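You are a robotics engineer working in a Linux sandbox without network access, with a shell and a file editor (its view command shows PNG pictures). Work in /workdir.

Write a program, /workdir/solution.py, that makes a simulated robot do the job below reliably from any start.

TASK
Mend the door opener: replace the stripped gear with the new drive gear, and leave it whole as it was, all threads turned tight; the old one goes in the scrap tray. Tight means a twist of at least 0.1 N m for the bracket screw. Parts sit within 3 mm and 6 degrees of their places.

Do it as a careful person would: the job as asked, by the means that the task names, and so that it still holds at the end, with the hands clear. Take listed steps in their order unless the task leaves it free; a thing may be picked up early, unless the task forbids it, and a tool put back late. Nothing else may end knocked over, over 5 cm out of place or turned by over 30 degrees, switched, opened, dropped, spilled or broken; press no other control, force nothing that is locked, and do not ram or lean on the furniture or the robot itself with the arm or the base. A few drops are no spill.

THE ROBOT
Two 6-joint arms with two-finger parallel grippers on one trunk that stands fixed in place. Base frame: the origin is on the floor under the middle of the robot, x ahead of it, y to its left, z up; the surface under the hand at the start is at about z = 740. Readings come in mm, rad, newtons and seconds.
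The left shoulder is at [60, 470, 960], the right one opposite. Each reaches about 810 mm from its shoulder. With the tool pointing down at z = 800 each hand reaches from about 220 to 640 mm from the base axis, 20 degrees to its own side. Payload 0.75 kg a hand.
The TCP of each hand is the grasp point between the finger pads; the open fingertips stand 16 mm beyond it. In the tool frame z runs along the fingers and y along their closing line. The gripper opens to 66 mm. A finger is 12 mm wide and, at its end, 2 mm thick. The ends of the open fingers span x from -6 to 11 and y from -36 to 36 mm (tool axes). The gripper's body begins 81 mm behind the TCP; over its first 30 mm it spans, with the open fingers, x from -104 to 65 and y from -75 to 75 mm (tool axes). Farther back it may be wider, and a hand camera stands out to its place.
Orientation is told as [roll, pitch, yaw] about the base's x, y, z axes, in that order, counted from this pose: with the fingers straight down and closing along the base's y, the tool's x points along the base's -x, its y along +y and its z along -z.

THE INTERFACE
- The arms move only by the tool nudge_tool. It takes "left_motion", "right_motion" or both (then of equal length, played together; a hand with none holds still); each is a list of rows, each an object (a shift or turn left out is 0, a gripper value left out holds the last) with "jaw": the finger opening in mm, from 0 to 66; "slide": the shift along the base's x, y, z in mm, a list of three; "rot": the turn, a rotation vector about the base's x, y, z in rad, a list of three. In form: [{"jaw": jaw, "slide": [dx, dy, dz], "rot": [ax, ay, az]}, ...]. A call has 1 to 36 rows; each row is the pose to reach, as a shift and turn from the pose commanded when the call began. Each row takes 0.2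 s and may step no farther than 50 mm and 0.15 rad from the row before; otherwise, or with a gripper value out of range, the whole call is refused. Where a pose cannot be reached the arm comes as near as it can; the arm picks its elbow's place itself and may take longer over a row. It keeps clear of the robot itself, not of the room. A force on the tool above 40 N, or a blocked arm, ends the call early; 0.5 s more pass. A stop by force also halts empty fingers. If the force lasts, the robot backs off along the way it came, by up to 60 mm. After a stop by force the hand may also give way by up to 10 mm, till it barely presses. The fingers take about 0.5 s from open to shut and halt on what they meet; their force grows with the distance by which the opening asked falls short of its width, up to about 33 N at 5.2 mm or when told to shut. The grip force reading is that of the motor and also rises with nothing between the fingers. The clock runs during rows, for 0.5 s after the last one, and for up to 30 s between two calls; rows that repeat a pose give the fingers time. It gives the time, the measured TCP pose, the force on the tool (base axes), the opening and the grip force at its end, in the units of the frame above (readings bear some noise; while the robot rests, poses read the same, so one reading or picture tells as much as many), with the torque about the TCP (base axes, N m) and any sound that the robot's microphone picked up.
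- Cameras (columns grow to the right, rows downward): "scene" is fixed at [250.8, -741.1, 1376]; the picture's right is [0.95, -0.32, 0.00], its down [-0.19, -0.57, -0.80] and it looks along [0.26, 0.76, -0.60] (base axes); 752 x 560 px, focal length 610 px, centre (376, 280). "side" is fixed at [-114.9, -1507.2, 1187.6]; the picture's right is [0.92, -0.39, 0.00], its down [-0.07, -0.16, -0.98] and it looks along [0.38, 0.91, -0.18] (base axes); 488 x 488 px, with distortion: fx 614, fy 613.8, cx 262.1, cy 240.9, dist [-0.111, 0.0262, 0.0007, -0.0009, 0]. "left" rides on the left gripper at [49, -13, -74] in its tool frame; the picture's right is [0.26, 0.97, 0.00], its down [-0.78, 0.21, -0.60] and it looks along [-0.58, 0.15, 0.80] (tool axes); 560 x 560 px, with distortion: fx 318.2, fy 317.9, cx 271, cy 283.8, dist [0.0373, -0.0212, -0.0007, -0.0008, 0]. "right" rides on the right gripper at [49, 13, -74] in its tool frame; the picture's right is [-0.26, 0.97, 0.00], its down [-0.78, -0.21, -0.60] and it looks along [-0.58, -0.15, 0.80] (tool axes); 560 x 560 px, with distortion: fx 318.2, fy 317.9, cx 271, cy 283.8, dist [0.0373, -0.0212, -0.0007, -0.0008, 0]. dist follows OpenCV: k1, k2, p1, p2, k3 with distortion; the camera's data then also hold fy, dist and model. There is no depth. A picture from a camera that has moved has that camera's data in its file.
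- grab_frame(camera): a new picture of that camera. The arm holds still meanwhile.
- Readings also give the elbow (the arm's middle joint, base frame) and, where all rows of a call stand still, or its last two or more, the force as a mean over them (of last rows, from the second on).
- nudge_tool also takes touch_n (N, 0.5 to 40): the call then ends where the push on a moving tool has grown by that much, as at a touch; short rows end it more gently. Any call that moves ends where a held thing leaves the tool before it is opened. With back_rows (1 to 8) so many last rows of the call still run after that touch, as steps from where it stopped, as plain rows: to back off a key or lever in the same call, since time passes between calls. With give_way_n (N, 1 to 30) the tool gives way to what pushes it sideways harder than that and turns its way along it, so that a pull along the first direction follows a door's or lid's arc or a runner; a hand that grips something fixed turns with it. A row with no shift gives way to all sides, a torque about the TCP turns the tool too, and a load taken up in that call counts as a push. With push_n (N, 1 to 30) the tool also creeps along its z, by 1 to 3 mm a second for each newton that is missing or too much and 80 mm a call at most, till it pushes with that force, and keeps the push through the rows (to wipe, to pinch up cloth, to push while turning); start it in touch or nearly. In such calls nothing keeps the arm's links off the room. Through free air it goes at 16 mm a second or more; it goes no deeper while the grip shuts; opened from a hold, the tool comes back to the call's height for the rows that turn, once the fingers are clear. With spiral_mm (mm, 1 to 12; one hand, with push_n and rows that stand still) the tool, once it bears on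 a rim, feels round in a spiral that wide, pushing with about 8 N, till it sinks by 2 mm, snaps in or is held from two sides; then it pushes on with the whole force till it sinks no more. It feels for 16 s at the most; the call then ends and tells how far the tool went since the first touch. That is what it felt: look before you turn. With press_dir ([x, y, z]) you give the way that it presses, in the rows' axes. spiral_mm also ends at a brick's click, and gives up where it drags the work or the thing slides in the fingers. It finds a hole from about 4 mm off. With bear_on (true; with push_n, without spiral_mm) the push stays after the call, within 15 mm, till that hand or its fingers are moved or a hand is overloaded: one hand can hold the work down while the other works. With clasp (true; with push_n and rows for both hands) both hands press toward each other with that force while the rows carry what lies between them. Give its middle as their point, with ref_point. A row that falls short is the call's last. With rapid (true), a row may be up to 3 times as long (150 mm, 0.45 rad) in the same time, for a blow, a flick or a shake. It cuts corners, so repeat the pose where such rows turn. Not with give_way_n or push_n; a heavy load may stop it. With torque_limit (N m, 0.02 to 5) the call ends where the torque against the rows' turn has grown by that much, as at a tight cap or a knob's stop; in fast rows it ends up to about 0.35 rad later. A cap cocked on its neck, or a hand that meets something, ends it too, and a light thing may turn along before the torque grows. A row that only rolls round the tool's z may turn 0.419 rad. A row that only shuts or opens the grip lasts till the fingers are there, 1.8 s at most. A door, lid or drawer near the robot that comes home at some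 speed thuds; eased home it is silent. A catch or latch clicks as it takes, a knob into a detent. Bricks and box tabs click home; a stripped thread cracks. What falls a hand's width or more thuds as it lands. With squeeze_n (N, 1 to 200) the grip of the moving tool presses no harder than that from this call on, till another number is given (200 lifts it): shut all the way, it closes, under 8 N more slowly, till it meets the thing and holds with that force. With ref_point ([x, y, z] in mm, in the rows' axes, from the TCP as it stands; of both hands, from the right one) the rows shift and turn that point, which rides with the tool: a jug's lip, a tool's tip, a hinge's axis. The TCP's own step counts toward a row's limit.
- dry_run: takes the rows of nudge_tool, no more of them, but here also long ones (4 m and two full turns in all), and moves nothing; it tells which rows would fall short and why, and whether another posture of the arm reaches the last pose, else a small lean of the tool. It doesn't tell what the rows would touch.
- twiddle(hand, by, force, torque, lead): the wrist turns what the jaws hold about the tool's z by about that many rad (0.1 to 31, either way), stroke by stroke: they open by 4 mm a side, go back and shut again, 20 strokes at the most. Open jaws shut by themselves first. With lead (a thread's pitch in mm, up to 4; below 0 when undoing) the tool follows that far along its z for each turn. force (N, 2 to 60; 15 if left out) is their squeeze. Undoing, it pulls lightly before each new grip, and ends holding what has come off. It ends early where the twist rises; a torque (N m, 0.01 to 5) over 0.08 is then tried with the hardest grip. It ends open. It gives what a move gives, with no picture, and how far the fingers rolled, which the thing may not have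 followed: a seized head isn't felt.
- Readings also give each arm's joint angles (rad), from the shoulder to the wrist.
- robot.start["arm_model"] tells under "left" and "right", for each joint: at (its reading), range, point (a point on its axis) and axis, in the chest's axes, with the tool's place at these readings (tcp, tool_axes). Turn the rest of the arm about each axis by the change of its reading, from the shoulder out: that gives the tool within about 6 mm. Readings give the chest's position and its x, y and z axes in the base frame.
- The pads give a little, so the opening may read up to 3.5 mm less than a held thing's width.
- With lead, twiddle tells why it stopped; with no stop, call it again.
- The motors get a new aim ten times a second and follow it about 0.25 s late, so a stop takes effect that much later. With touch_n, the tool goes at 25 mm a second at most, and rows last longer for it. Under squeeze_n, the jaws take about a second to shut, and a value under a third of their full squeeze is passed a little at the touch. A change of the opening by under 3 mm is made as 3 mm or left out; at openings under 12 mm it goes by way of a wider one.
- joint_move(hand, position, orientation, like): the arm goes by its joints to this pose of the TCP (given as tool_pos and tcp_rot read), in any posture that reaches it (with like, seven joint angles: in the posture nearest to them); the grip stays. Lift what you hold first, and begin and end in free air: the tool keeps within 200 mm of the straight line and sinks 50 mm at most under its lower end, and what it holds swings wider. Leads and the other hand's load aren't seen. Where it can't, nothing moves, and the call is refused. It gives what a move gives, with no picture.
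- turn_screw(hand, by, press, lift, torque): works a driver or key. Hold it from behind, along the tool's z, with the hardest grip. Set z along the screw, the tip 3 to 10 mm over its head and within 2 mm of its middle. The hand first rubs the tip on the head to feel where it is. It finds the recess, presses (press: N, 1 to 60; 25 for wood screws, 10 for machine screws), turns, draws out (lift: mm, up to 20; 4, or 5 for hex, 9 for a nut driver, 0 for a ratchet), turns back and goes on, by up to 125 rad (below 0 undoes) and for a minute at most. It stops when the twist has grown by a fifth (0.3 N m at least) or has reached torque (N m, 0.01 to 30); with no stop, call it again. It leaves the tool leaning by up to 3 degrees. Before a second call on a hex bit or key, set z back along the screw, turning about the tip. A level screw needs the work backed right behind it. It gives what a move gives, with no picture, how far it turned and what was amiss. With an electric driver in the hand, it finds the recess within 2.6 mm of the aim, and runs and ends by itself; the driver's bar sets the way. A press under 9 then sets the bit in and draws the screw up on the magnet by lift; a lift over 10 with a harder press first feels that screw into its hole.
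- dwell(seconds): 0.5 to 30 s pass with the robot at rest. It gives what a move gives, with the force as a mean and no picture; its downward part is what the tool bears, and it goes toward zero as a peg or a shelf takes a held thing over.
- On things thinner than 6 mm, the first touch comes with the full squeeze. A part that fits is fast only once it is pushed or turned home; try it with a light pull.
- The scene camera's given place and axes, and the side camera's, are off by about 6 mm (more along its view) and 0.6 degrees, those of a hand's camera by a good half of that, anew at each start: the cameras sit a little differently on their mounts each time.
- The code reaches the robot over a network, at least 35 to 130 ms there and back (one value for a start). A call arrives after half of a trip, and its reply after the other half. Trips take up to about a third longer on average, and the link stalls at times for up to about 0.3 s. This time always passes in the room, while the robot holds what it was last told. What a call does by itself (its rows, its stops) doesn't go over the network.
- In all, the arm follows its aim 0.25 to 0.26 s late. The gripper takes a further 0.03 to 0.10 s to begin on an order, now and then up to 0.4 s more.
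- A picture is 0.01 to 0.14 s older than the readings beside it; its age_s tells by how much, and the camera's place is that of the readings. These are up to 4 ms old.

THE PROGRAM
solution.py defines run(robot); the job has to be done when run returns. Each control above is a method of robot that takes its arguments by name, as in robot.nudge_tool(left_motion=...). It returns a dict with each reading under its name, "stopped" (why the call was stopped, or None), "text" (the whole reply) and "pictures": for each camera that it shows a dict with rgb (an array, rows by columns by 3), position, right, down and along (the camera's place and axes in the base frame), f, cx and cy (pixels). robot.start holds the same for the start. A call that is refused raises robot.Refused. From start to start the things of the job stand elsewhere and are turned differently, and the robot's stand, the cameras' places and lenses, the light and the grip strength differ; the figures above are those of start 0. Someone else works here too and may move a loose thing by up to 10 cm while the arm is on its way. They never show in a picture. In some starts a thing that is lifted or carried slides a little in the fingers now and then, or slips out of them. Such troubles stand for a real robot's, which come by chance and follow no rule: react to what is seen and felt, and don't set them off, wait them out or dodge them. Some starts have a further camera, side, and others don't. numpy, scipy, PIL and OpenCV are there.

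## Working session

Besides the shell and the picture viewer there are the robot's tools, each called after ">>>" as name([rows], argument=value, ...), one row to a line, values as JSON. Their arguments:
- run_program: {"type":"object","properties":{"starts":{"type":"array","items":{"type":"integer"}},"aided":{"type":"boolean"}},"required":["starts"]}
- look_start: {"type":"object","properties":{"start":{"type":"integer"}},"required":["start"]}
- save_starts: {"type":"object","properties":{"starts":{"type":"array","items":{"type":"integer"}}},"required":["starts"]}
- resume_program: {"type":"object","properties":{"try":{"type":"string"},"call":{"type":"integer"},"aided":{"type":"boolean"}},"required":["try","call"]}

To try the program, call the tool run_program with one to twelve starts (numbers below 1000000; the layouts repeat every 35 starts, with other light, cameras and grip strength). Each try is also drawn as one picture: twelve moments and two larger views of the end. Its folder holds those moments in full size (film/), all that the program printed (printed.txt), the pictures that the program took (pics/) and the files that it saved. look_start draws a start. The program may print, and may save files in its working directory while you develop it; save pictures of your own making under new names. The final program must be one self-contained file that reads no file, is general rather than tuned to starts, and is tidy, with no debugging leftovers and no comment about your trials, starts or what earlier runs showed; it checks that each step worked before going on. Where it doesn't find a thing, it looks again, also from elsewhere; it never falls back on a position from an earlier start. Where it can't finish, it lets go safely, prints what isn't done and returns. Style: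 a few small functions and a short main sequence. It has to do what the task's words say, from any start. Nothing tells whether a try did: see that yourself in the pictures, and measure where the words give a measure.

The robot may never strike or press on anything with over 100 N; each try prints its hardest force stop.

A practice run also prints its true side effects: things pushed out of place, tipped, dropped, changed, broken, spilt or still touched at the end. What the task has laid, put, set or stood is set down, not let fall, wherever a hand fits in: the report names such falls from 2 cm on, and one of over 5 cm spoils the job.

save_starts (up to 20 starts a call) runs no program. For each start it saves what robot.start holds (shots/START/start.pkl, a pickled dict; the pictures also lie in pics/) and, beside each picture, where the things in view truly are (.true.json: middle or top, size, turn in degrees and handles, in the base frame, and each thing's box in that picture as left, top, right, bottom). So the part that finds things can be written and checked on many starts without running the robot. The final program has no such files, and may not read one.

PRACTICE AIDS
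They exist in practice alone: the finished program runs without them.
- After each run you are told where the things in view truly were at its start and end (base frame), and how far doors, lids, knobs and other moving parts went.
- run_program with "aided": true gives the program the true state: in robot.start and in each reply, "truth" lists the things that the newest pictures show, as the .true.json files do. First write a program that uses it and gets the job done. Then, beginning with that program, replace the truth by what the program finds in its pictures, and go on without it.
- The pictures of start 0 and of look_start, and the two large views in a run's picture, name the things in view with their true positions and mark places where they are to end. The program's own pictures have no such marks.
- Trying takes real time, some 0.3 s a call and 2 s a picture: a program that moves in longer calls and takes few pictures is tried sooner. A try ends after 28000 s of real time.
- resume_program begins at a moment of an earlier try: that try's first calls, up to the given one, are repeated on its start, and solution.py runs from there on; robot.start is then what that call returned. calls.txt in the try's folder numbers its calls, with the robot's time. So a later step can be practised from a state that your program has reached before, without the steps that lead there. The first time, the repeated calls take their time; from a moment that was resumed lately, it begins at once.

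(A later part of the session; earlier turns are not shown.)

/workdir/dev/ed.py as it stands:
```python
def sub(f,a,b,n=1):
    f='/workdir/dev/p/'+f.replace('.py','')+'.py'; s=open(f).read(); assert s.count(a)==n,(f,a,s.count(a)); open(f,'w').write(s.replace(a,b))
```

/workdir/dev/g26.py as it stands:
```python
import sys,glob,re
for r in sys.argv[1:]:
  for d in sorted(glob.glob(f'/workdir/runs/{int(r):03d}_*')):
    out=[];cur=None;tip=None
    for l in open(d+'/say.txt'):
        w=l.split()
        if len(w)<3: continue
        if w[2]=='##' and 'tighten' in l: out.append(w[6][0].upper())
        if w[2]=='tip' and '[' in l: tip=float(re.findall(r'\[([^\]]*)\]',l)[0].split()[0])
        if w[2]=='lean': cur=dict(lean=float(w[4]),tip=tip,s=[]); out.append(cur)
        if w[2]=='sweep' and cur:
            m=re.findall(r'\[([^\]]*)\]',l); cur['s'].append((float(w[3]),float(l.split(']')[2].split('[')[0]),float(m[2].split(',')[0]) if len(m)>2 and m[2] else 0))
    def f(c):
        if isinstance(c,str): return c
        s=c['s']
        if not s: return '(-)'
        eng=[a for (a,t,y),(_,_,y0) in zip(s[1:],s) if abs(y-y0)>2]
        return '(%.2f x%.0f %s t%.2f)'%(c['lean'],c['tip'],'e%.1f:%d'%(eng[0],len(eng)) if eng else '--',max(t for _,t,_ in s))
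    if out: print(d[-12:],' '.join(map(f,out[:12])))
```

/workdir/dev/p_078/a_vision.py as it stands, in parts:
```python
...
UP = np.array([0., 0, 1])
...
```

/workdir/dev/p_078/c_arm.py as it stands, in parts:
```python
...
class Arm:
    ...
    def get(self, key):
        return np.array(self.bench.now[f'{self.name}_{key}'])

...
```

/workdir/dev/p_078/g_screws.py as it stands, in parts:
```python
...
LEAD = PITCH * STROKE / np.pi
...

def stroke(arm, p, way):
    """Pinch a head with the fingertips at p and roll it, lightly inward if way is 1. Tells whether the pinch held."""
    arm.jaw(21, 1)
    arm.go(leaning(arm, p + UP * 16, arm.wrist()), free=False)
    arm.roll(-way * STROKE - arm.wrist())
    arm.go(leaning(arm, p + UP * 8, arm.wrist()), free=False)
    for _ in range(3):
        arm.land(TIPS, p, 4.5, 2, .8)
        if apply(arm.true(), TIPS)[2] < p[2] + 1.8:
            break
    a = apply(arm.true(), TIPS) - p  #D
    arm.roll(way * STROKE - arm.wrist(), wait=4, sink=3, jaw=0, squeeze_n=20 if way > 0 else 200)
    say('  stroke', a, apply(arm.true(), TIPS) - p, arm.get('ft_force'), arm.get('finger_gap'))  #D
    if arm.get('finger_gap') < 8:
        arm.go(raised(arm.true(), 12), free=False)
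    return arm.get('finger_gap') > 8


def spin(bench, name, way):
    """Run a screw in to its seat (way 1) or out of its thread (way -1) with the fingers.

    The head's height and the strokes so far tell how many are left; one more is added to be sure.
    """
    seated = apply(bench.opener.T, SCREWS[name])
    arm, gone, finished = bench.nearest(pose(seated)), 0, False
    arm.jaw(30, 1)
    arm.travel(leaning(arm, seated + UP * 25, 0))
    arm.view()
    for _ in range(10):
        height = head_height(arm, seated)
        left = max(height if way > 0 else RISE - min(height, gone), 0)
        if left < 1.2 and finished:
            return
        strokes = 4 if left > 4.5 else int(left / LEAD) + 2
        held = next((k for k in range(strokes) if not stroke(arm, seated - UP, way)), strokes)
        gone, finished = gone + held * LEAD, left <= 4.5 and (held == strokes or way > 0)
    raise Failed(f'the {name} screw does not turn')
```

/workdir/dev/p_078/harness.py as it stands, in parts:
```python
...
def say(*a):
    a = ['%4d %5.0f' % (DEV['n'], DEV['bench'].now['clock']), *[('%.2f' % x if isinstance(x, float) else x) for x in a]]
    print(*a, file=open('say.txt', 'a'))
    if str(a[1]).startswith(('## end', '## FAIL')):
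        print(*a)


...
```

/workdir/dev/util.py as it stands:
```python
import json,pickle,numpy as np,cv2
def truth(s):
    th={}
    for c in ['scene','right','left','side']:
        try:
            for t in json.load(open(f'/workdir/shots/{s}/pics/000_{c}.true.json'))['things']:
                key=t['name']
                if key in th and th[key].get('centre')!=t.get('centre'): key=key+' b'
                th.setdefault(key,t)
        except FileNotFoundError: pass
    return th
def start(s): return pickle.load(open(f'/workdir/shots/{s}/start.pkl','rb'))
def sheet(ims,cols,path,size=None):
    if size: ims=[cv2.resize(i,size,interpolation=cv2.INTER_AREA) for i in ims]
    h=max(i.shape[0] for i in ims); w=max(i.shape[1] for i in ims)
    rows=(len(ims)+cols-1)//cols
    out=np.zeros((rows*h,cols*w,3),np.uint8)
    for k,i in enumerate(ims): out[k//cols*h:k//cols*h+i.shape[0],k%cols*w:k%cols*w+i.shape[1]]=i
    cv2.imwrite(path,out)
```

```bash
cd /workdir/dev; python3 sm.py 79; python3 g26.py 79; grep -v "route\|locate\| land " /workdir/runs/079_start359/say.txt | awk '/## 3/,0' | cut -c1-170 | head -70
```

```text
079_start350 ## end 17 rocks 8:1 sweeps 3
    [9] 521 a screw is not in its hole
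079_start351 ## end 17 rocks  sweeps 2
079_start352 ## end 17 rocks  sweeps 2
    [9] 664 FORCE; [10] 770 FORCE
079_start353 ## end 17 rocks  sweeps 2
    [6] 355 SLIP; [6] 356 the stripped gear is not in the hand; [6] 357 FORCE; [10] 701 FORCE
079_start354 ## end 17 rocks  sweeps 2
    [9] 579 FORCE x2; [15] 857 the shaft cap has moved
079_start355 ## end 17 rocks  sweeps 2
    [6] 350 the scrap tray has moved; [10] 672 FORCE
079_start356 ## end 17 rocks  sweeps 2
    [14] 760 the sprocket is not where it was x2
079_start357 ## end 17 rocks 8:1 sweeps 4
079_start358 ## end 17 rocks  sweeps 3
079_start359 ## FAILED in rocks  sweeps 0
    [3] 200 a screw is not in its hole x7; [3]  Failed: a screw is not in its hole
079_start360 ## end 17 rocks 5:1 sweeps 2
    [4] 323 FORCE; [9] 617 FORCE; [10] 722 FORCE
079_start361 ## end 17 rocks 7:1 14:1 sweeps 3
    [9] 562 FORCE
079_start350 R (0.00 x53 e0.5:4 t0.33) L (0.00 x54 e-0.1:9 t0.11) (0.00 x55 e0.6:7 t0.41)
079_start351 R (0.00 x56 e-0.4:3 t0.41) L (0.00 x57 e-0.4:4 t0.38)
079_start352 R (0.00 x55 e0.5:4 t0.30) L (0.17 x56 e-0.1:4 t0.32)
079_start353 R (0.00 x56 e0.0:3 t0.33) L (0.18 x53 e0.5:5 t0.37)
079_start354 R (0.00 x53 e0.2:5 t0.37) L (0.06 x51 e0.6:4 t0.34)
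079_start355 R (0.00 x57 e0.1:4 t0.42) L (0.00 x57 e-0.5:4 t0.43)
079_start356 R (0.00 x54 e0.7:5 t0.42) L (0.00 x55 e-0.2:4 t0.33)
079_start357 R (0.00 x54 e-0.8:4 t0.41) L (0.00 x55 e-0.1:2 t0.08) (0.00 x53 e-0.4:6 t0.10) (0.00 x52 e0.6:7 t0.35)
079_start358 R (0.00 x58 e0.5:4 t0.40) L (0.18 x58 e-0.8:5 t0.41) (0.18 x58 e0.2:1 t0.42)
079_start360 R (0.00 x54 e0.5:5 t0.37) L (0.00 x54 e0.5:5 t0.38)
079_start361 R (0.00 x56 -- t0.14) (0.00 x50 e-0.1:5 t0.45) L (0.00 x51 e0.0:5 t0.42)
  71   112 ## 3 undo the left screw
  81   128   head [-0.31 -0.03  0.94] 1.00 True
  81   128    * bracket screw [400.0, 18.0, 811.0] -90.00 0
  81   128    * bracket screw [400.0, -98.0, 811.0] -90.00 0
  84   132   head [ 0.24  0.32 -0.61] 1.00 True
  84   132    * bracket screw [400.0, 18.0, 811.0] -90.00 0
  84   132    * bracket screw [400.0, -98.0, 811.0] -90.00 0
  97   147     landed [0.7  0.67 2.68] [-3.4  5.7  0.7] 8
 100   152     landed [-0.03  0.05 -1.27] [-6.8  9.8  1.3] 2
 101   156   stroke [-0.03  0.05 -1.27] [ 1.36 -0.51 -0.81] [ 2.3 -2.8  9.6] 9.4
 109   168     landed [ 0.17  0.12 -1.29] [  6.6 -10.2   3.8] 3
 110   173   stroke [ 0.17  0.12 -1.29] [ 0.8   0.73 -0.55] [-0.3 -0.1  6.1] 9.4
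 119   186     landed [-0.27  0.53 -1.03] [  6.7 -10.4   4. ] 4
 120   191   stroke [-0.27  0.53 -1.03] [ 0.85  1.09 -0.49] [-3.5  3.6  3.1] 9.4
 128   202     landed [ 0.11 -1.16 -1.05] [-2.2  3.8  1.3] 3
 129   207   stroke [ 0.11 -1.16 -1.05] [ 1.19 -0.44 -0.78] [-5.4  8.1  6.8] 9.4
 134   212   head [-0.09  0.14  3.98] 1.00 True
 134   212    * bracket screw [400.0, 18.0, 814.0] 82.00 0
 134   212    * bracket screw [400.0, -98.0, 811.0] -90.00 0
 137   216   head [0.33 0.31 3.01] 1.00 True
 137   216    * bracket screw [400.0, 18.0, 814.0] 82.00 0
 137   216    * bracket screw [400.0, -98.0, 811.0] -90.00 0
 143   224     landed [ 0.63 -0.66  2.82] [ 7.  -9.6 -0.4] 1
 146   228     landed [ 0.79 -1.75  3.23] [ 2.1 -2.8  0.9] 2
 151   234     landed [ 0.39 -0.33  1.83] [-4.6  6.3  1.3] 4
 152   239   stroke [ 0.39 -0.33  1.83] [1.36 0.12 1.39] [ 1.6 -1.  10.7] 9.4
 158   248     landed [ 0.54 -0.87  0.28] [-1.6  1.9  2.1] 1
 159   253   stroke [ 0.54 -0.87  0.28] [ 1.55  0.4  -0.38] [ 0.6 -1.1 10.3] 9.4
 166   264     landed [ 0.46 -1.21 -0.05] [ 1.  -1.1  2. ] 2
 167   268   stroke [ 0.46 -1.21 -0.05] [ 1.76 -0.24 -0.2 ] [ 0.8 -1.1 10.7] 9.4
 173   278     landed [ 0.16 -0.86 -1.11] [-5.5  8.   3.2] 1
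 174   283   stroke [ 0.16 -0.86 -1.11] [ 2.58  0.26 -0.93] [ 2.1 -2.   9.6] 9.4
 184   297     landed [ 1.04 -1.31  0.31] [ 1.5 -1.8  2.9] 5
 185   302   stroke [ 1.04 -1.31  0.31] [ 3.21  0.43 -1.01] [ 4.1 -2.9  7.3] 0.0
 191   307   head [-0.   -0.04  2.84] 0.19 True
 191   307    * bracket screw [432.0, -78.0, 763.0] 157.00 78
 191   307    * bracket screw [400.0, -98.0, 811.0] -90.00 0
 194   311   head [0.21 0.2  2.02] 0.19 True
 194   311    * bracket screw [432.0, -78.0, 763.0] 157.00 78
 194   311    * bracket screw [400.0, -98.0, 811.0] -90.00 0
 197   313   head [-0.05  0.23  1.43] 0.19 True
 197   313    * bracket screw [432.0, -78.0, 763.0] 157.00 78
 197   313    * bracket screw [400.0, -98.0, 811.0] -90.00 0
 200   316   head [0.01 0.37 1.79] 0.19 True
 200   316    * bracket screw [432.0, -78.0, 763.0] 157.00 78
 200   316    * bracket screw [400.0, -98.0, 811.0] -90.00 0
 200   316 MISSED a screw is not in its hole
 212   330   head [ 0.03 -0.08  2.89] 0.19 True
 212   330    * bracket screw [432.0, -78.0, 763.0] 157.00 78
 212   330    * bracket screw [400.0, -98.0, 811.0] -90.00 0
 215   334   head [0.29 0.09 2.05] 0.19 True
 215   334    * bracket screw [432.0, -78.0, 763.0] 157.00 78
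 215   334    * bracket screw [400.0, -98.0, 811.0] -90.00 0
 218   336   head [0.06 0.2  1.81] 0.19 True
 218   336    * bracket screw [432.0, -78.0, 763.0] 157.00 78
 218   336    * bracket screw [400.0, -98.0, 811.0] -90.00 0
 221   339   head [0.14 0.28 2.08] 0.19 True
 221   339    * bracket screw [432.0, -78.0, 763.0] 157.00 78
 221   339    * bracket screw [400.0, -98.0, 811.0] -90.00 0
 221   339 MISSED a screw is not in its hole
 233   353   head [ 0.03 -0.1   2.8 ] 0.19 True
 233   353    * bracket screw [432.0, -78.0, 763.0] 157.00 78
 233   353    * bracket screw [400.0, -98.0, 811.0] -90.00 0
 236   357   head [0.29 0.09 1.93] 0.19 True
 236   357    * bracket screw [432.0, -78.0, 763.0] 157.00 78
 236   357    * bracket screw [400.0, -98.0, 811.0] -90.00 0
 239   359   head [0.02 0.19 1.86] 0.19 True
 239   359    * bracket screw [432.0, -78.0, 763.0] 157.00 78
 239   359    * bracket screw [400.0, -98.0, 811.0] -90.00 0
 242   362   head [0.06 0.28 2.14] 0.19 True
```

```bash
cd /workdir/dev; cat g3.py; for s in 352 353 354 355 360 361; do echo == $s; grep -B7 -A3 "STOPPED.*force on" /workdir/runs/079_start$s/say.txt | grep -v "route\|locate\|\*" | sed 's/stopped in row/row/; s/: the force on the tool passed.*measured one//' | cut -c1-140; done
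```

```text
"""strokes: turn of the screw per stroke"""
import pickle,glob,sys,re,numpy as np
for run in sys.argv[1:]:
  for d in sorted(glob.glob(f'/workdir/runs/{int(run):03d}_*')):
    L=pickle.load(open(d+'/log.pkl','rb')); out=[]; prev=None; last=None
    for i,n,kw,r in L:
        h='left' if 'left_motion' in kw else 'right'; m=kw.get(h+'_motion',[])
        if len(m)>12 and m[0].get('jaw')==0 and 'truth' in r and prev:
            p=np.array(prev[h+'_tool_pos'][:2]); f=lambda r:min((t for t in r['truth'] if t['name']=='bracket screw'),key=lambda t:np.hypot(*(np.array(t['centre'][:2])-p)),default=None)
            a,b=f(prev),f(r)
            if a and b:
                way=1 if kw['squeeze_n']<100 else -1; key=(way,round(a['centre'][1]/20))
                if key!=last: out.append(f"\n   {h[0]}{'+' if way>0 else '-'} {a['centre'][2]-800:.0f}:"); last=key
                out.append(f"{(way*(a['yaw']-b['yaw'])+20)%360-20:.0f}"+(f"!{b['centre'][2]-800:.0f}" if r['stopped'] else ''))
        if 'left_tool_pos' in r: prev=r
    print(d[-8:],' '.join(out).replace('\n',' |'))
== 352
 657  1079     land [ 1.06 -1.62  0.85]
 658  1080     land [ 1.2  -1.31  0.9 ]
 659  1082     land [ 1.2  -1.22  1.1 ]
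 660  1083     land [ 1.23 -1.19  1.14]
 661  1084     land [ 1.23 -1.1   1.25]
 662  1085     land [0.5  0.33 1.95]
 663  1087     landed [0.21 1.15 1.56] [ 5.7  5.5 10.3] 19
 664  1091 STOPPED row 13 (right hand) [448.86 -11.06 833.47] 0.0
 665  1092   stroke [0.21 1.15 1.56] [ -1.17 -12.26   0.55] [-4.7 -5.8 -0.2] 0.0
 671  1098   head [-0.28 -0.12  0.67] 1.00 True
--
 760  1252     land [-0.22  1.25  3.81]
 761  1254     land [-0.24  1.44  3.42]
 762  1255     land [ 0.52 -0.3   1.66]
 763  1257     landed [ 0.15  0.7  -0.89] [-5.6  4.8  1.6] 3
 764  1262   stroke [ 0.15  0.7  -0.89] [ 0.42 -0.42 -0.86] [-7.2  6.   4.4] 9.9
 768  1268     land [-0.03  0.46  5.29]
 769  1270     landed [-0.39  0.84 -1.08] [-3.1  3.8  4.3] 0
 770  1276 STOPPED row 20 (left hand) [434.98 119.23 832.2 ] 0.0
 771  1277   stroke [-0.39  0.84 -1.08] [-11.67   2.74  -0.15] [-4.4  3.1 -0.4] 0.0
 777  1284   head [-0.31 -0.35  0.2 ] 1.00 True
== 353
 350   564 spot on shaft stripped gear [-0.28  0.7  -0.3 ] [ 0.01 -0.02  0.  ] 0.70
 353   570 pinched stripped gear [-0.76  0.82  0.23] 28.4 [2.1 2.3 8.6]
 354   572    ease [ -1.15  -0.71 -94.72] [ 0.8  1.4 -4.3]
 355   574 STOPPED row 7 (right hand): the held thing left the tool; the commanded pose is now the measured one [442.71  54.9  824.39] 11.5
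 356   575    ease [ -1.01   0.3  -85.56] [-1.9 -1.8  0.5]
 356   575 MISSED the stripped gear is not in the hand
 357   576 STOPPED row 2 (right hand) [442.3   54.18 824.95] 11.5
 362   582 spot on shaft stripped gear [-0.14 -0.04 -0.  ] [ 0.09 -0.1   0.  ] 0.72
--
 694  1138     land [ 0.83 -1.1   7.37]
 695  1139     land [-2.55  1.78  1.02]
 696  1140     land [-1.55  1.44  0.97]
 697  1142     land [ 1.5  -0.77  0.77]
 698  1143     land [ 0.85 -0.7   0.57]
 699  1144     land [-0.45  0.51  0.82]
 700  1146     landed [-0.71  0.86 -0.11] [-6.4  6.3  1.4] 5
 701  1152 STOPPED row 19 (left hand) [430.93 118.4  832.33] 0.0
 702  1152   stroke [-0.71  0.86 -0.11] [-11.54   2.79  -0.21] [-2.6  1.7  1. ] 0.0
 708  1160   head [-0.78 -0.3  -0.33] 1.00 True
== 354
 569   956     landed [ 0.38 -0.15 -0.16] [-0.1  1.3  4.2] 4
 570   961   stroke [ 0.38 -0.15 -0.16] [ 0.33  0.13 -0.33] [-3.1  3.1  7.5] 10.1
 574   968     land [-0.42 -0.63  9.05]
 575   969     land [-1.56  0.91  1.43]
 576   970     land [-0.37 -0.08  0.81]
 577   972     landed [-0.18 -0.11 -0.37] [ 3.2 -4.9  5.7] 2
 578   977   stroke [-0.18 -0.11 -0.37] [-6.59  4.08 -0.26] [-6.9  9.2 16.2] 8.4
 579   978 STOPPED row 1 (left hand) [346.71   7.41 832.33] 16.5
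 583   984     land [-0.   -0.82  8.46]
 584   986     land [-1.15  1.5   1.72]
 585   987     land [-0.19  0.62  0.39]
 586   989     landed [-0.4   0.6  -0.32] [-4.7  5.9  0.5] 2
 587   993 STOPPED row 16 (left hand) [357.78  10.06 832.01] 0.0
 588   993   stroke [-0.4   0.6  -0.32] [ 5.06 11.09 -0.53] [ 2.4 -4.1  0. ] 0.0
 594  1000   head [-0.1  -0.1   1.03] 1.00 True
== 355
 662  1070     landed [ 0.53 -0.49 -0.21] [-3.4  4.8  0.5] 3
 663  1075   stroke [ 0.53 -0.49 -0.21] [ 1.8  -1.51 -0.18] [-0.9  1.2  5.6] 9.5
 667  1082     land [0.55 0.57 7.52]
 668  1083     land [-1.03  0.82  3.26]
 669  1084     land [-1.01  1.21  2.15]
 670  1085     land [0.19 0.55 0.46]
 671  1087     landed [ 0.83  0.57 -1.36] [-5.6  7.5  0.8] 3
 672  1091 STOPPED row 13 (left hand) [394.69  25.97 831.06] 0.0
 673  1092   stroke [ 0.83  0.57 -1.36] [-10.79   4.87  -1.28] [-1.4  1.5  1. ] 0.0
 679  1097   head [-0.59 -0.34 -0.08] 1.00 True
== 360
 310   482   stroke [ 1.28  1.49 -0.28] [1.15 0.61 0.  ] [-3.7 -4.8  8.9] 9.5
 314   488     land [ 0.48 -0.06  5.92]
 315   490     landed [ 0.44  0.13 -0.37] [1.7 2.2 8. ] 0
 316   495   stroke [ 0.44  0.13 -0.37] [0.72 0.61 0.11] [-6.3 -7.4  8.8] 9.5
 320   502     land [-0.56  1.07  5.01]
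 321   503     land [-0.18 -0.06  3.81]
 322   505     landed [ 0.33 -0.55  0.51] [0.1 1.4 1.2] 1
 323   510 STOPPED row 20 (right hand) [386.71 -55.44 832.83] 0.0
 324   511   stroke [ 0.33 -0.55  0.51] [-12.24  -4.44   0.16] [0.8 1.8 3.2] 0.0
 330   516   head [-0.63  0.08  6.82] 1.00 True
--
 607   984   stroke [ 0.04 -0.2  -0.11] [ 0.81 -0.15 -0.04] [-2.4 -4.   8.6] 9.8
 611   991     land [0.27 1.43 6.99]
 612   992     land [-0.91 -0.09  2.88]
 613   993     land [-1.56 -0.28  1.89]
 614   994     land [-1.26 -1.26  0.8 ]
 615   996     land [-0.49 -0.51  0.8 ]
 616   997     landed [-0.16  0.21 -0.21] [-4.  -6.6  2.6] 4
 617  1001 STOPPED row 14 (right hand) [397.96 -57.09 832.24] 0.0
 618  1002   stroke [-0.16  0.21 -0.21] [ -5.42 -10.24  -0.09] [-4.2 -5.3 -0.3] 0.0
 624  1007   head [-0.21 -0.42  1.15] 1.00 True
--
 712  1156   stroke [ 1.09 -1.43  0.  ] [-1.25  0.89  0.04] [-7.5  8.1 10. ] 10.0
 716  1163     land [1.05 1.38 5.77]
 717  1164     land [0.67 1.67 4.57]
 718  1166     land [-0.97 -0.08  4.02]
 719  1167     land [-1.07 -0.01  3.72]
 720  1168     land [-0.22  0.56  3.07]
 721  1170     landed [ 0.42  0.09 -0.14] [-2.   2.3  5. ] 4
 722  1175 STOPPED row 19 (left hand) [386.99  64.79 832.62] 0.0
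 723  1176   stroke [ 0.42  0.09 -0.14] [-11.74  -1.43  -0.03] [-4.7  4.4 -0.6] 0.0
 729  1182   head [-0.78  0.27  1.34] 1.00 True
== 361
 552   916     landed [-0.02  1.02 -0.2 ] [-3.6 -3.5  5.3] 3
 553   922   stroke [-0.02  1.02 -0.2 ] [ 1.6   0.42 -0.3 ] [-0.9 -1.4 10.7] 9.9
 557   928     land [ 0.76  0.99 11.53]
 558   930     land [-0.86 -0.54  7.  ]
 559   931     land [-1.68 -1.16  2.62]
 560   932     land [-0.47 -0.02  1.81]
 561   934     landed [0.76 1.23 0.64] [1.  1.2 3.1] 3
 562   939 STOPPED row 20 (right hand) [ 436.43 -148.86  832.43] 0.0
 563   940   stroke [0.76 1.23 0.64] [ -4.24 -10.96  -0.04] [-1.2 -1.3 -0.1] 0.0
 569   947   head [-0.03 -0.25  0.02] 1.00 True
```

```bash
cd /workdir/dev; python3 g3.py 79 72 | cut -c1-260
```

```text
start350  |   l- 11: 313 318 303 328 305 322 303 324  |   r- 11: 310 325 305 325 306 324 307 329  |   r+ 17: 314 304 300 298 302 298 302 52!11  |   l+ 17: 317 317 317 294 297 303 318 303!11
start351  |   r- 11: 318 324 322 317 322 326 325 323  |   r- 11: 317 321 323 325 324 320 321 323  |   r+ 17: 302 299 303 313 312 309 315 16 2!11  |   r+ 17: 298 308 308 307 302 305 294 44!11
start352  |   l- 11: 314 320 313 319 307 320 313 309  |   r- 11: 0 326 315 308 321 309 320 310 322  |   r+ 17: 317 315 313 314 319 288 296 2!11  |   l+ 17: 319 314 287 321 309 313 301 5!11
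start353  |   l- 11: 321 320 319 313 318 312 319 328  |   r- 11: 320 315 309 320 309 320 308 320  |   r+ 17: 310 321 308 320 311 320 277 8!11  |   l+ 17: 304 304 315 306 316 312 306 4!11
start354  |   l- 11: 309 324 319 316 320 312 322 331  |   l- 11: 304 323 321 311 305 322 323 320  |   l+ 17: 298 303 297 295 306 309 309 53 4!11  |   l+ 17: 309 304 312 318 305 287 308 25
start355  |   l- 11: 259 312 313 313 315 315 316 313 303  |   r- 11: 320 319 316 316 315 316 316 317  |   r+ 17: 318 316 306 318 314 321 273 9!11  |   l+ 17: 316 315 316 314 317 326 265 -2!11
start356  |   l- 11: 303 320 312 319 312 319 311 308  |   r- 11: 323 319 305 322 309 321 317 320  |   r+ 17: 299 301 312 315 310 320 303 7  |   l+ 17: 310 309 305 294 302 306 319 22!11
start357  |   l- 11: 312 318 310 319 307 323 310 319  |   r- 11: 313 324 319 315 321 322 320 323  |   r+ 17: 306 305 307 310 290 315 309 26  |   l+ 17: 315 321 306 320 309 319 272 304!11
start358  |   l- 11: 313 323 317 318 322 321 321 322  |   l- 11: 316 319 313 314 305 322 313 320  |   l+ 17: 300 302 297 300 305 301 297 71  |   l+ 17: 307 306 308 317 304 303 300 23!11
start359  |   l- 11: 303 318 312 319 311 321 310 323  |   l- -37: 0
start360  |   l- 11: 311 322 318 316 320 320 319 322  |   r- 11: 319 322 318 317 319 310 319 307!17 319 320  |   r+ 17: 316 303 299 304 319 303 314 6!11  |   l+ 17: 303 300 302 308 295 315 296 50!11
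start361  |   r- 11: 319 314 307 316 313 316 312 316  |   r- 11: 310 316 309 315 311 314 313 310  |   r+ 17: 320 317 316 322 313 323 256 3!11  |   r+ 17: 298 317 315 301 326 302 304 333!11 32!11
start107  |   l- 11: 310 317 314 316 313 316 314 329  |   l- 11: 311 317 304 317 313 320 311 318  |   l+ 17: 297 304 327 312 319 325 282 0!11  |   l+ 17: 321 323 310 323 305 325 257 3
start109  |   l- 11: 305 324 314 321 303 323 317 320  |   l- 11: 299 322 315 320 315 319 321 323  |   l+ 17: 318 307 299 301 309 315 312 6!11  |   l+ 17: 318 303 303 302 317 308 311 9!11
start120  |   l- 11: 318 318 313 317 313 317 317 315 319  |   l- 11: 301 320 312 322 312 320 313 319  |   l+ 17: 311 278 312 313 318 311 307 18!11  |   l+ 17: 312 323 319 313 322 308 269 5
start128  |   l- 11: 308 320 312 318 321 313 319 306 315  |   r- 11: 279 307 315 313 314 314 314 314  |   r+ 17: 310 311 321 305 324 318 280 3  |   l+ 17: 304 305 301 314 308 303 298 45!11
start137  |   l- 11: 316 320 312 318 315 318 314 319  |   r- 11: 324 317 309 321 311 317 311 326  |   r+ 17: 319 308 322 314 314 324 267 -3!11  |   l+ 17: 319 317 311 316 312 316 274 2!11
start143  |   l- 11: 320 320 316 315 317 316 319 -4  |   l- 11: 314 316 310 320 310 319 307 323  |   l+ 17: 313 273 314 310 320 309 319 8!11  |   l+ 17: 309 318 315 316 318 313 275 3!11
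start148  |   l- 11: 322 319 305 322 310 321 309 326  |   l- 11: 316 312 310 323 305 310 318 326  |   l+ 17: 312 271 271 272 272 266 315 131!11  |   l+ 17: 309 309 315 313 312 317 289 5
start152  |   l- 11: 315 317 311 317 309 319 315 316  |   l- 11: 317 317 317 316 316 316 315 316  |   l+ 17: 304 292 309 319 323 314 305 6 4 0!11  |   l+ 17: 309 316 317 319 312 320 271 9!11
start154  |   l- 11: 320 317 312 317 315 317 314 322  |   l- 11: 313 317 307 322 307 321 310 322
start159  |   l- 11: 311 308 320 318 315 319 313 -12!17  |   r- 11: 322 316 305 319 317 319 309 323  |   r+ 17: 321 302 325 327 301 320 270 0!11  |   l+ 17: 298 316 313 308 321 307 302 3!11
start167 
start173  |   l- 11: 318 317 309 318 313 318 310 304  |   l- 11: 311 317 303 320 311 318 311 317  |   l+ 17: 299 296 285 320 321 307 322 299!11 44!11  |   l+ 17: 295 318 311 317 306 302 297 21!11
```

```bash
cd /workdir/dev; python3 - <<'E'
import glob,re,numpy as np
out=[]
for d in sorted(glob.glob('/workdir/runs/07[29]_*')+glob.glob('/workdir/runs/068_*')):
    step=None;H={}
    for l in open(d+'/say.txt'):
        w=l.split()
        if len(w)>3 and w[2]=='##': step=w[3]
        if len(w)>3 and w[2]=='head' and step in('3','4','9','10'): H.setdefault(step,[]).append(float(re.findall(r'\[([^\]]*)\]',l)[0].split()[2]))
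    for k in ('3','4'):
        if len(H.get(k,[]))>=6: out.append(H[k][1:6:2])
out=np.array(out); print(out.mean(0),out.std(0)); print(np.sort(out[:,1]).round(1)); print(np.sort(out[:,1]-out[:,0]).round(1))
from util import start
print(start(0)['arm_model']['left']['range'])
E
```

```text
[0.18898551 3.79507246 6.29855072] [0.37074209 0.59733617 0.82048638]
[0.7 3.  3.1 3.1 3.2 3.3 3.3 3.3 3.3 3.4 3.4 3.4 3.4 3.4 3.4 3.4 3.5 3.5
 3.5 3.5 3.5 3.6 3.6 3.6 3.6 3.6 3.6 3.6 3.7 3.7 3.7 3.7 3.7 3.7 3.7 3.8
 3.8 3.8 3.8 3.9 3.9 3.9 3.9 3.9 4.  4.  4.1 4.1 4.1 4.1 4.1 4.1 4.1 4.1
 4.1 4.1 4.1 4.4 4.4 4.4 4.4 4.5 4.5 4.5 4.5 4.7 4.9 4.9 5.4]
[-0.1  2.9  3.   3.2  3.2  3.3  3.4  3.4  3.4  3.4  3.4  3.4  3.4  3.5
  3.5  3.5  3.5  3.5  3.5  3.5  3.5  3.6  3.6  3.6  3.6  3.6  3.6  3.6
  3.6  3.6  3.6  3.6  3.6  3.6  3.6  3.6  3.6  3.7  3.7  3.7  3.7  3.7
  3.7  3.8  3.8  3.8  3.8  3.8  3.8  3.8  3.8  3.8  3.8  3.8  3.8  3.9
  3.9  3.9  3.9  3.9  3.9  3.9  3.9  4.   4.   4.   4.1  4.2  4.4]
[[-3.05433, 3.05433], [-1.81514, 1.22173], [0.0, 0.0], [0.03491, 3.10669], [-3.05433, 3.05433], [-1.8326, 2.19911], [-3.05433, 3.05433]]
```

```bash
cd /workdir/dev; python3 - <<'E'
from ed import sub
sub('g_screws.py','''def stroke(arm, p, way):
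    """Pinch a head with the fingertips at p and roll it, lightly inward if way is 1. Tells whether the pinch held."""''','''def stroke(arm, p, way, squeeze):
    """Pinch a head with the fingertips at p and roll it, inward if way is 1. Tells whether the pinch held."""''')
sub('g_screws.py',"squeeze_n=20 if way > 0 else 200)","squeeze_n=squeeze)")
sub('g_screws.py',"RISE - min(height, gone), 0)","RISE - min(height + .6, gone), 0)")
sub('g_screws.py','''        strokes = 4 if left > 4.5 else int(left / LEAD) + 2
        held = next((k for k in range(strokes) if not stroke(arm, seated - UP, way)), strokes)''','''        strokes, squeeze = 4 if left > 4.5 else int(left / LEAD) + 2, 200 if way < 0 and height < 2 else 14
        held = next((k for k in range(strokes) if not stroke(arm, seated - UP, way, squeeze)), strokes)''')
E
grep -v "route\|locate\| land " /workdir/runs/079_start356/say.txt | awk '/## 14/,/## 15/' | cut -c1-170; grep -v "route\|locate\| land " /workdir/runs/079_start350/say.txt | awk '/## 8/,/## 10/' | cut -c1-170 | head -50;  grep -v "route\|locate\| land " /workdir/runs/079_start353/say.txt | awk '/## 6/,/## 7/' | cut -c1-170 | head -30
```

```text
 748  1261 ## 14 put the sprocket back
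 748  1261 choose sprocket left cost 10.63 tilt 4.01 [274.  90. 743.] -0.00 21 [404.  -1. 825.] 0.00 46
 753  1270 spot sprocket [ 23.96 -26.52   2.28] [ 0.02 -0.04 -0.  ] 0.06
 753  1270    * chain sprocket [244.0, 19.0, 748.0] -107.00 0
 755  1271 find sprocket [ 403.18 -112.55  740.69] 0.28
 758  1276 find sprocket [723.85  75.21 739.62] 0.27
 760  1278 find sprocket [250.36   1.31 739.68] 0.79
 760  1278 MISSED the sprocket is not where it was
 763  1281 choose sprocket left cost 23.33 tilt 8.02 [250.   1. 740.] -1.45 15 [404.  -1. 825.] -0.00 44
 768  1290 spot sprocket [-6.73 13.97 -0.42] [ 0.07  0.03 34.7 ] 0.26
 768  1290    * chain sprocket [244.0, 19.0, 748.0] -107.00 0
 770  1292 find sprocket [288.89  44.34 740.63] 0.31
 774  1300 find sprocket [722.63  75.12 739.54] 0.30
 776  1301 find sprocket [250.35   1.31 739.62] 0.81
 776  1301 MISSED the sprocket is not where it was
 779  1305 choose sprocket left cost 23.34 tilt 8.02 [250.   1. 740.] -1.45 15 [404.  -1. 825.] -0.00 44
 784  1314 spot sprocket [-3.96  8.46  1.68] [-0.19 -0.24 17.35] 0.80
 784  1314    * chain sprocket [244.0, 19.0, 748.0] -107.00 0
 789  1321 pinched sprocket [-0.21 -0.44 -0.3 ] 22.4 [ 3.2 -3.8 -0.7]
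 790  1323    ease [ -0.04   1.13 -22.18] [ 1.7 -2.6 -5.4]
 791  1325    ease [ -0.18   1.41 -11.01] [ 0.1 -0.6 -5.2]
 792  1327    ease [-0.59  1.52  0.54] [ 1.2 -2.6 -5.4]
 794  1334 peek [32.19 53.43  2.32] -0.76
 800  1340 in hand sprocket [ 0.83 -0.09  3.55] [-0.05  1.83  0.02] 0.72 at [403.71  -2.1  869.26] 22.2
 800  1340    * chain sprocket [401.0, 8.0, 877.0] -18.00 0
 807  1348     landed [ 1.19 -1.21 -0.24] [-0.5  0.3  1.4] 6
 808  1354    seek [-0.9  -0.04 14.58] [-0.4  1.2  0.2]  it sank and bears again, or is held from two sides; the comm None
 810  1360    seek [-0.96  0.37  0.03] [-0.3 -0.5  1.8]  it sank and bears again, or is held from two sides; the comm None
 813  1363 pressed [-0.81  0.24 -0.19] [ 0.6 -1.2  9.1]
 813  1363    * chain sprocket [400.0, 9.0, 834.0] -19.00 1
 817  1367 spot on shaft sprocket [-0.53 -0.28 -0.45] [ 0.02  0.01 -0.  ] 0.59
 817  1367    * chain sprocket [400.0, 10.0, 833.0] -19.00 0
 817  1367 ## 15 put the cap back
 412   664 ## 8 put the bracket back
 412   664 choose bracket right cost 12.59 tilt 4.01 [307.  23. 758.] 0.00 54 [459. -47. 812.] 0.77 29
 417   675 spot bracket [ 0.07  0.17 -0.18] [-0.01  0.11  0.05] 0.95
 417   675    * bearing bracket [299.0, 30.0, 763.0] -116.00 0
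 417   675    * bracket screw [325.0, 82.0, 756.0] -115.00 0
 417   675    * bracket screw [274.0, -22.0, 756.0] -104.00 0
 421   681 pinched bracket [ 0.26 -1.08  0.15] 39.9 [-2.6 -5.9  3.9]
 422   683    ease [ -1.13  -4.22 -27.97] [ 0.   0.7 -6.3]
 423   685    ease [ -0.92  -4.63 -23.78] [ 1.5  2.6 -5.8]
 424   687    ease [ -1.24  -4.14 -18.66] [ 1.3  3.7 -6.7]
 425   689    ease [ -0.43  -4.11 -13.37] [ 2.5  5.2 -6.8]
 426   691    ease [-0.16 -2.79 -7.16] [ 2.9  6.3 -6.7]
 427   693    ease [-0.56 -4.18 -5.56] [ 1.2  0.3 -6.5]
 428   697     rock [-0.16 -2.32  1.66] [-2.4 -4.3 -3.2]
 430   703 peek [ 72.36 -54.25   5.45] -0.56
 435   708 in hand bracket [-0.73  0.06  0.33] [-0.04  0.13  0.05] 0.86 at [457.78 -47.43 873.27] 39.9
 435   708    * bearing bracket [449.0, -40.0, 880.0] -90.00 0
 435   708    * bracket screw [450.0, 19.0, 872.0] -89.00 0
 435   708    * bracket screw [449.0, -97.0, 873.0] -78.00 0
 441   716     landed [1.45 1.8  0.27] [-0.8 -0.8 -0.3] 5
 442   725    seek [ 0.64 -0.18 -0.17] [2.  4.8 4.6] : it sank and bears again, or is held from two sides; the com None
 446   728 pressed [ 0.78 -0.18 -0.18] [4.1 4.8 8.4]
 446   728    * bearing bracket [450.0, -39.0, 819.0] -90.00 0
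 446   728    * bracket screw [450.0, 18.0, 817.0] -83.00 0
 446   728    * bracket screw [450.0, -98.0, 817.0] -77.00 0
 450   733 spot on shaft bracket [ 0.29  0.19 -0.07] [-0.04  0.01 -0.4 ] 0.89
 450   733    * bearing bracket [450.0, -39.0, 818.0] -90.00 0
 450   733    * bracket screw [450.0, 18.0, 817.0] -83.00 0
 450   733    * bracket screw [450.0, -98.0, 817.0] -77.00 0
 450   733 ## 9 run in the right screw
 461   745   head [-0.24  0.01  4.86] 0.88 True
 461   745    * bracket screw [450.0, 18.0, 817.0] -83.00 0
 461   745    * bracket screw [450.0, -98.0, 817.0] -77.00 0
 464   749   head [-0.   -0.66  6.42] 1.00 True
 464   749    * bracket screw [450.0, 18.0, 817.0] -83.00 0
 464   749    * bracket screw [450.0, -98.0, 817.0] -77.00 0
 477   766     landed [0.32 1.34 0.34] [-1.  -0.5  2.2] 8
 478   771   stroke [0.32 1.34 0.34] [ 1.23  0.36 -0.52] [-1.8 -0.7  9.2] 9.9
 487   784     landed [ 0.81  1.07 -0.65] [-6.5 -6.5  1.6] 4
 488   789   stroke [ 0.81  1.07 -0.65] [ 1.37  0.17 -0.48] [-0.1 -0.8 10.4] 9.9
 497   802     landed [0.66 0.59 0.54] [0.1 0.5 2.5] 4
 498   807   stroke [0.66 0.59 0.54] [ 1.02 -0.21 -0.52] [-5.4 -6.8  7.1] 9.9
 506   819     landed [ 0.06  1.66 -0.72] [-2.7 -3.8  4.5] 3
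 507   823   stroke [ 0.06  1.66 -0.72] [ 1.13  0.43 -0.57] [-5.8 -5.5 11.6] 9.9
 512   830   head [-0.06 -0.22  1.91] 1.00 True
 512   830    * bracket screw [450.0, 18.0, 817.0] -83.00 0
 512   830    * bracket screw [450.0, -98.0, 814.0] 147.00 0
 515   834   head [ 0.13 -0.69  3.26] 0.37 True
 515   834    * bracket screw [450.0, 18.0, 817.0] -83.00 0
 515   834    * bracket screw [450.0, -98.0, 814.0] 147.00 0
 344   552 ## 6 put the stripped gear in the tray
 344   552 choose stripped gear right cost 44.76 tilt 24.06 [445.  56. 774.] 0.00 14 [ 549. -203.  744.] -0.00 44
 350   564 spot on shaft stripped gear [-0.28  0.7  -0.3 ] [ 0.01 -0.02  0.  ] 0.70
 350   564    * stripped gear [450.0, 60.0, 789.0] -90.00 0
 353   570 pinched stripped gear [-0.76  0.82  0.23] 28.4 [2.1 2.3 8.6]
 354   572    ease [ -1.15  -0.71 -94.72] [ 0.8  1.4 -4.3]
 355   574 STOPPED stopped in row 7 (right hand): the held thing left the tool; the commanded pose is now the measured one [442.71  54.9  824.39] 11.5
 356   575    ease [ -1.01   0.3  -85.56] [-1.9 -1.8  0.5]
 356   575 MISSED the stripped gear is not in the hand
 357   576 STOPPED stopped in row 2 (right hand): the force on the tool passed its limit at 49 N (the readings are from after the stop); the commanded pose is now the mea
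 362   582 spot on shaft stripped gear [-0.14 -0.04 -0.  ] [ 0.09 -0.1   0.  ] 0.72
 362   582    * stripped gear [450.0, 60.0, 789.0] -87.00 0
 365   586 choose stripped gear right cost 44.76 tilt 24.06 [445.  56. 774.] 0.00 14 [ 549. -203.  744.] -0.00 44
 369   592 spot on shaft stripped gear [ 0.05 -0.06 -0.12] [ 0.06 -0.07  0.  ] 0.74
 369   592    * stripped gear [450.0, 60.0, 789.0] -87.00 0
 371   597 pinched stripped gear [0.47 0.91 0.44] 28.4 [3.7 3.6 8.6]
 372   599    ease [ -0.78  -0.04 -93.12] [ 4.3  6.2 -4.7]
 373   601    ease [ -0.36  -0.33 -84.85] [ 4.5  7.8 -7.8]
 374   603    ease [  0.1    0.27 -73.86] [ 8.3  7.9 -3.6]
 375   606    ease [ -0.19  -0.47 -62.39] [ 9.8 12.6 -1.6]
 376   608    ease [ -0.26  -0.29 -54.31] [ 3.5  6.  -5.3]
 377   610    ease [ -0.31  -0.48 -48.11] [ 4.5  6.9 -5.8]
 378   612    ease [ -0.44  -0.19 -35.53] [ 6.3  8.3 -0.9]
 379   614    ease [ -0.06  -1.02 -23.16] [10.5 13.1 -1.2]
 380   616    ease [  0.07  -1.1  -11.95] [ 6.4  7.1 -2.3]
 381   618    ease [-0.22 -1.28 -1.86] [ 7.9  9.5 -1.5]
 384   624 peek [68.27 53.87 -1.43] -0.76
 386   625 spot scrap tray [-6.36  5.8  -0.48] [-0.   -0.02  0.14] 1.00
 386   625    * scrap tray inside None 16.00 None
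 386   625    * scrap tray [545.0, -194.0, 754.0] -74.00 0
```

```bash
cd /workdir/dev; ls; wc -l p/*.py; ls /workdir/runs | tail -5
```

```text
a.png
b.png
ba0.py
ba1.py
core.py
core_old.py
dr.sh
e1.py
e10.py
e11.py
e12.py
e13.py
e14.py
e15.py
e16.py
e17.py
e18.py
e19.py
e2.py
e20.py
e21.py
e22.py
e3.py
e4.py
e5.py
e6.py
e7.py
e8.py
e9.py
ed.py
f0.py
f1.py
f2.py
final_058.py
fits.pkl
fs.py
g1.py
g10.py
g11.py
g12.py
g13.py
g14.py
g15.py
g16.py
g17.py
g18.py
g19.py
g2.py
g20.py
g21.py
g22.py
g23.py
g24.py
g25.py
g26.py
g27.py
g28.py
g3.py
g4.py
g5.py
g6.py
g7.py
g8.py
g9.py
harness.py
hist.py
k1.py
k2.py
kin.py
la.py
last.py
lg.py
mk.py
mp.py
nt.py
p
p_050
p_052
p_057
p_061
p_068
p_078
plot.py
s1.png
s2.png
s3.png
sid.py
sl.py
sm.py
sw.py
t1.py
t2.py
t3.py
t4.py
t5.py
t6.py
t7.py
t8.py
t9.py
tl.sh
tool.py
tr.py
util.py
v2.py
v3.py
vis.py
vw.py
x.py
x1.py
x2.py
x20.py
x21.py
x30.py
x31.py
x32.py
x_ins.py
x_out.py
x_sw.py
xlib.py
  304 p/a_vision.py
   99 p/b_things.py
  343 p/c_arm.py
  126 p/d_bench.py
   75 p/e_move.py
  163 p/f_carry.py
   67 p/g_screws.py
  168 p/h_driver.py
  116 p/harness.py
   60 p/y_main.py
   23 p/z_run.py
 1544 total
079_start357
079_start358
079_start359
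079_start360
079_start361
```

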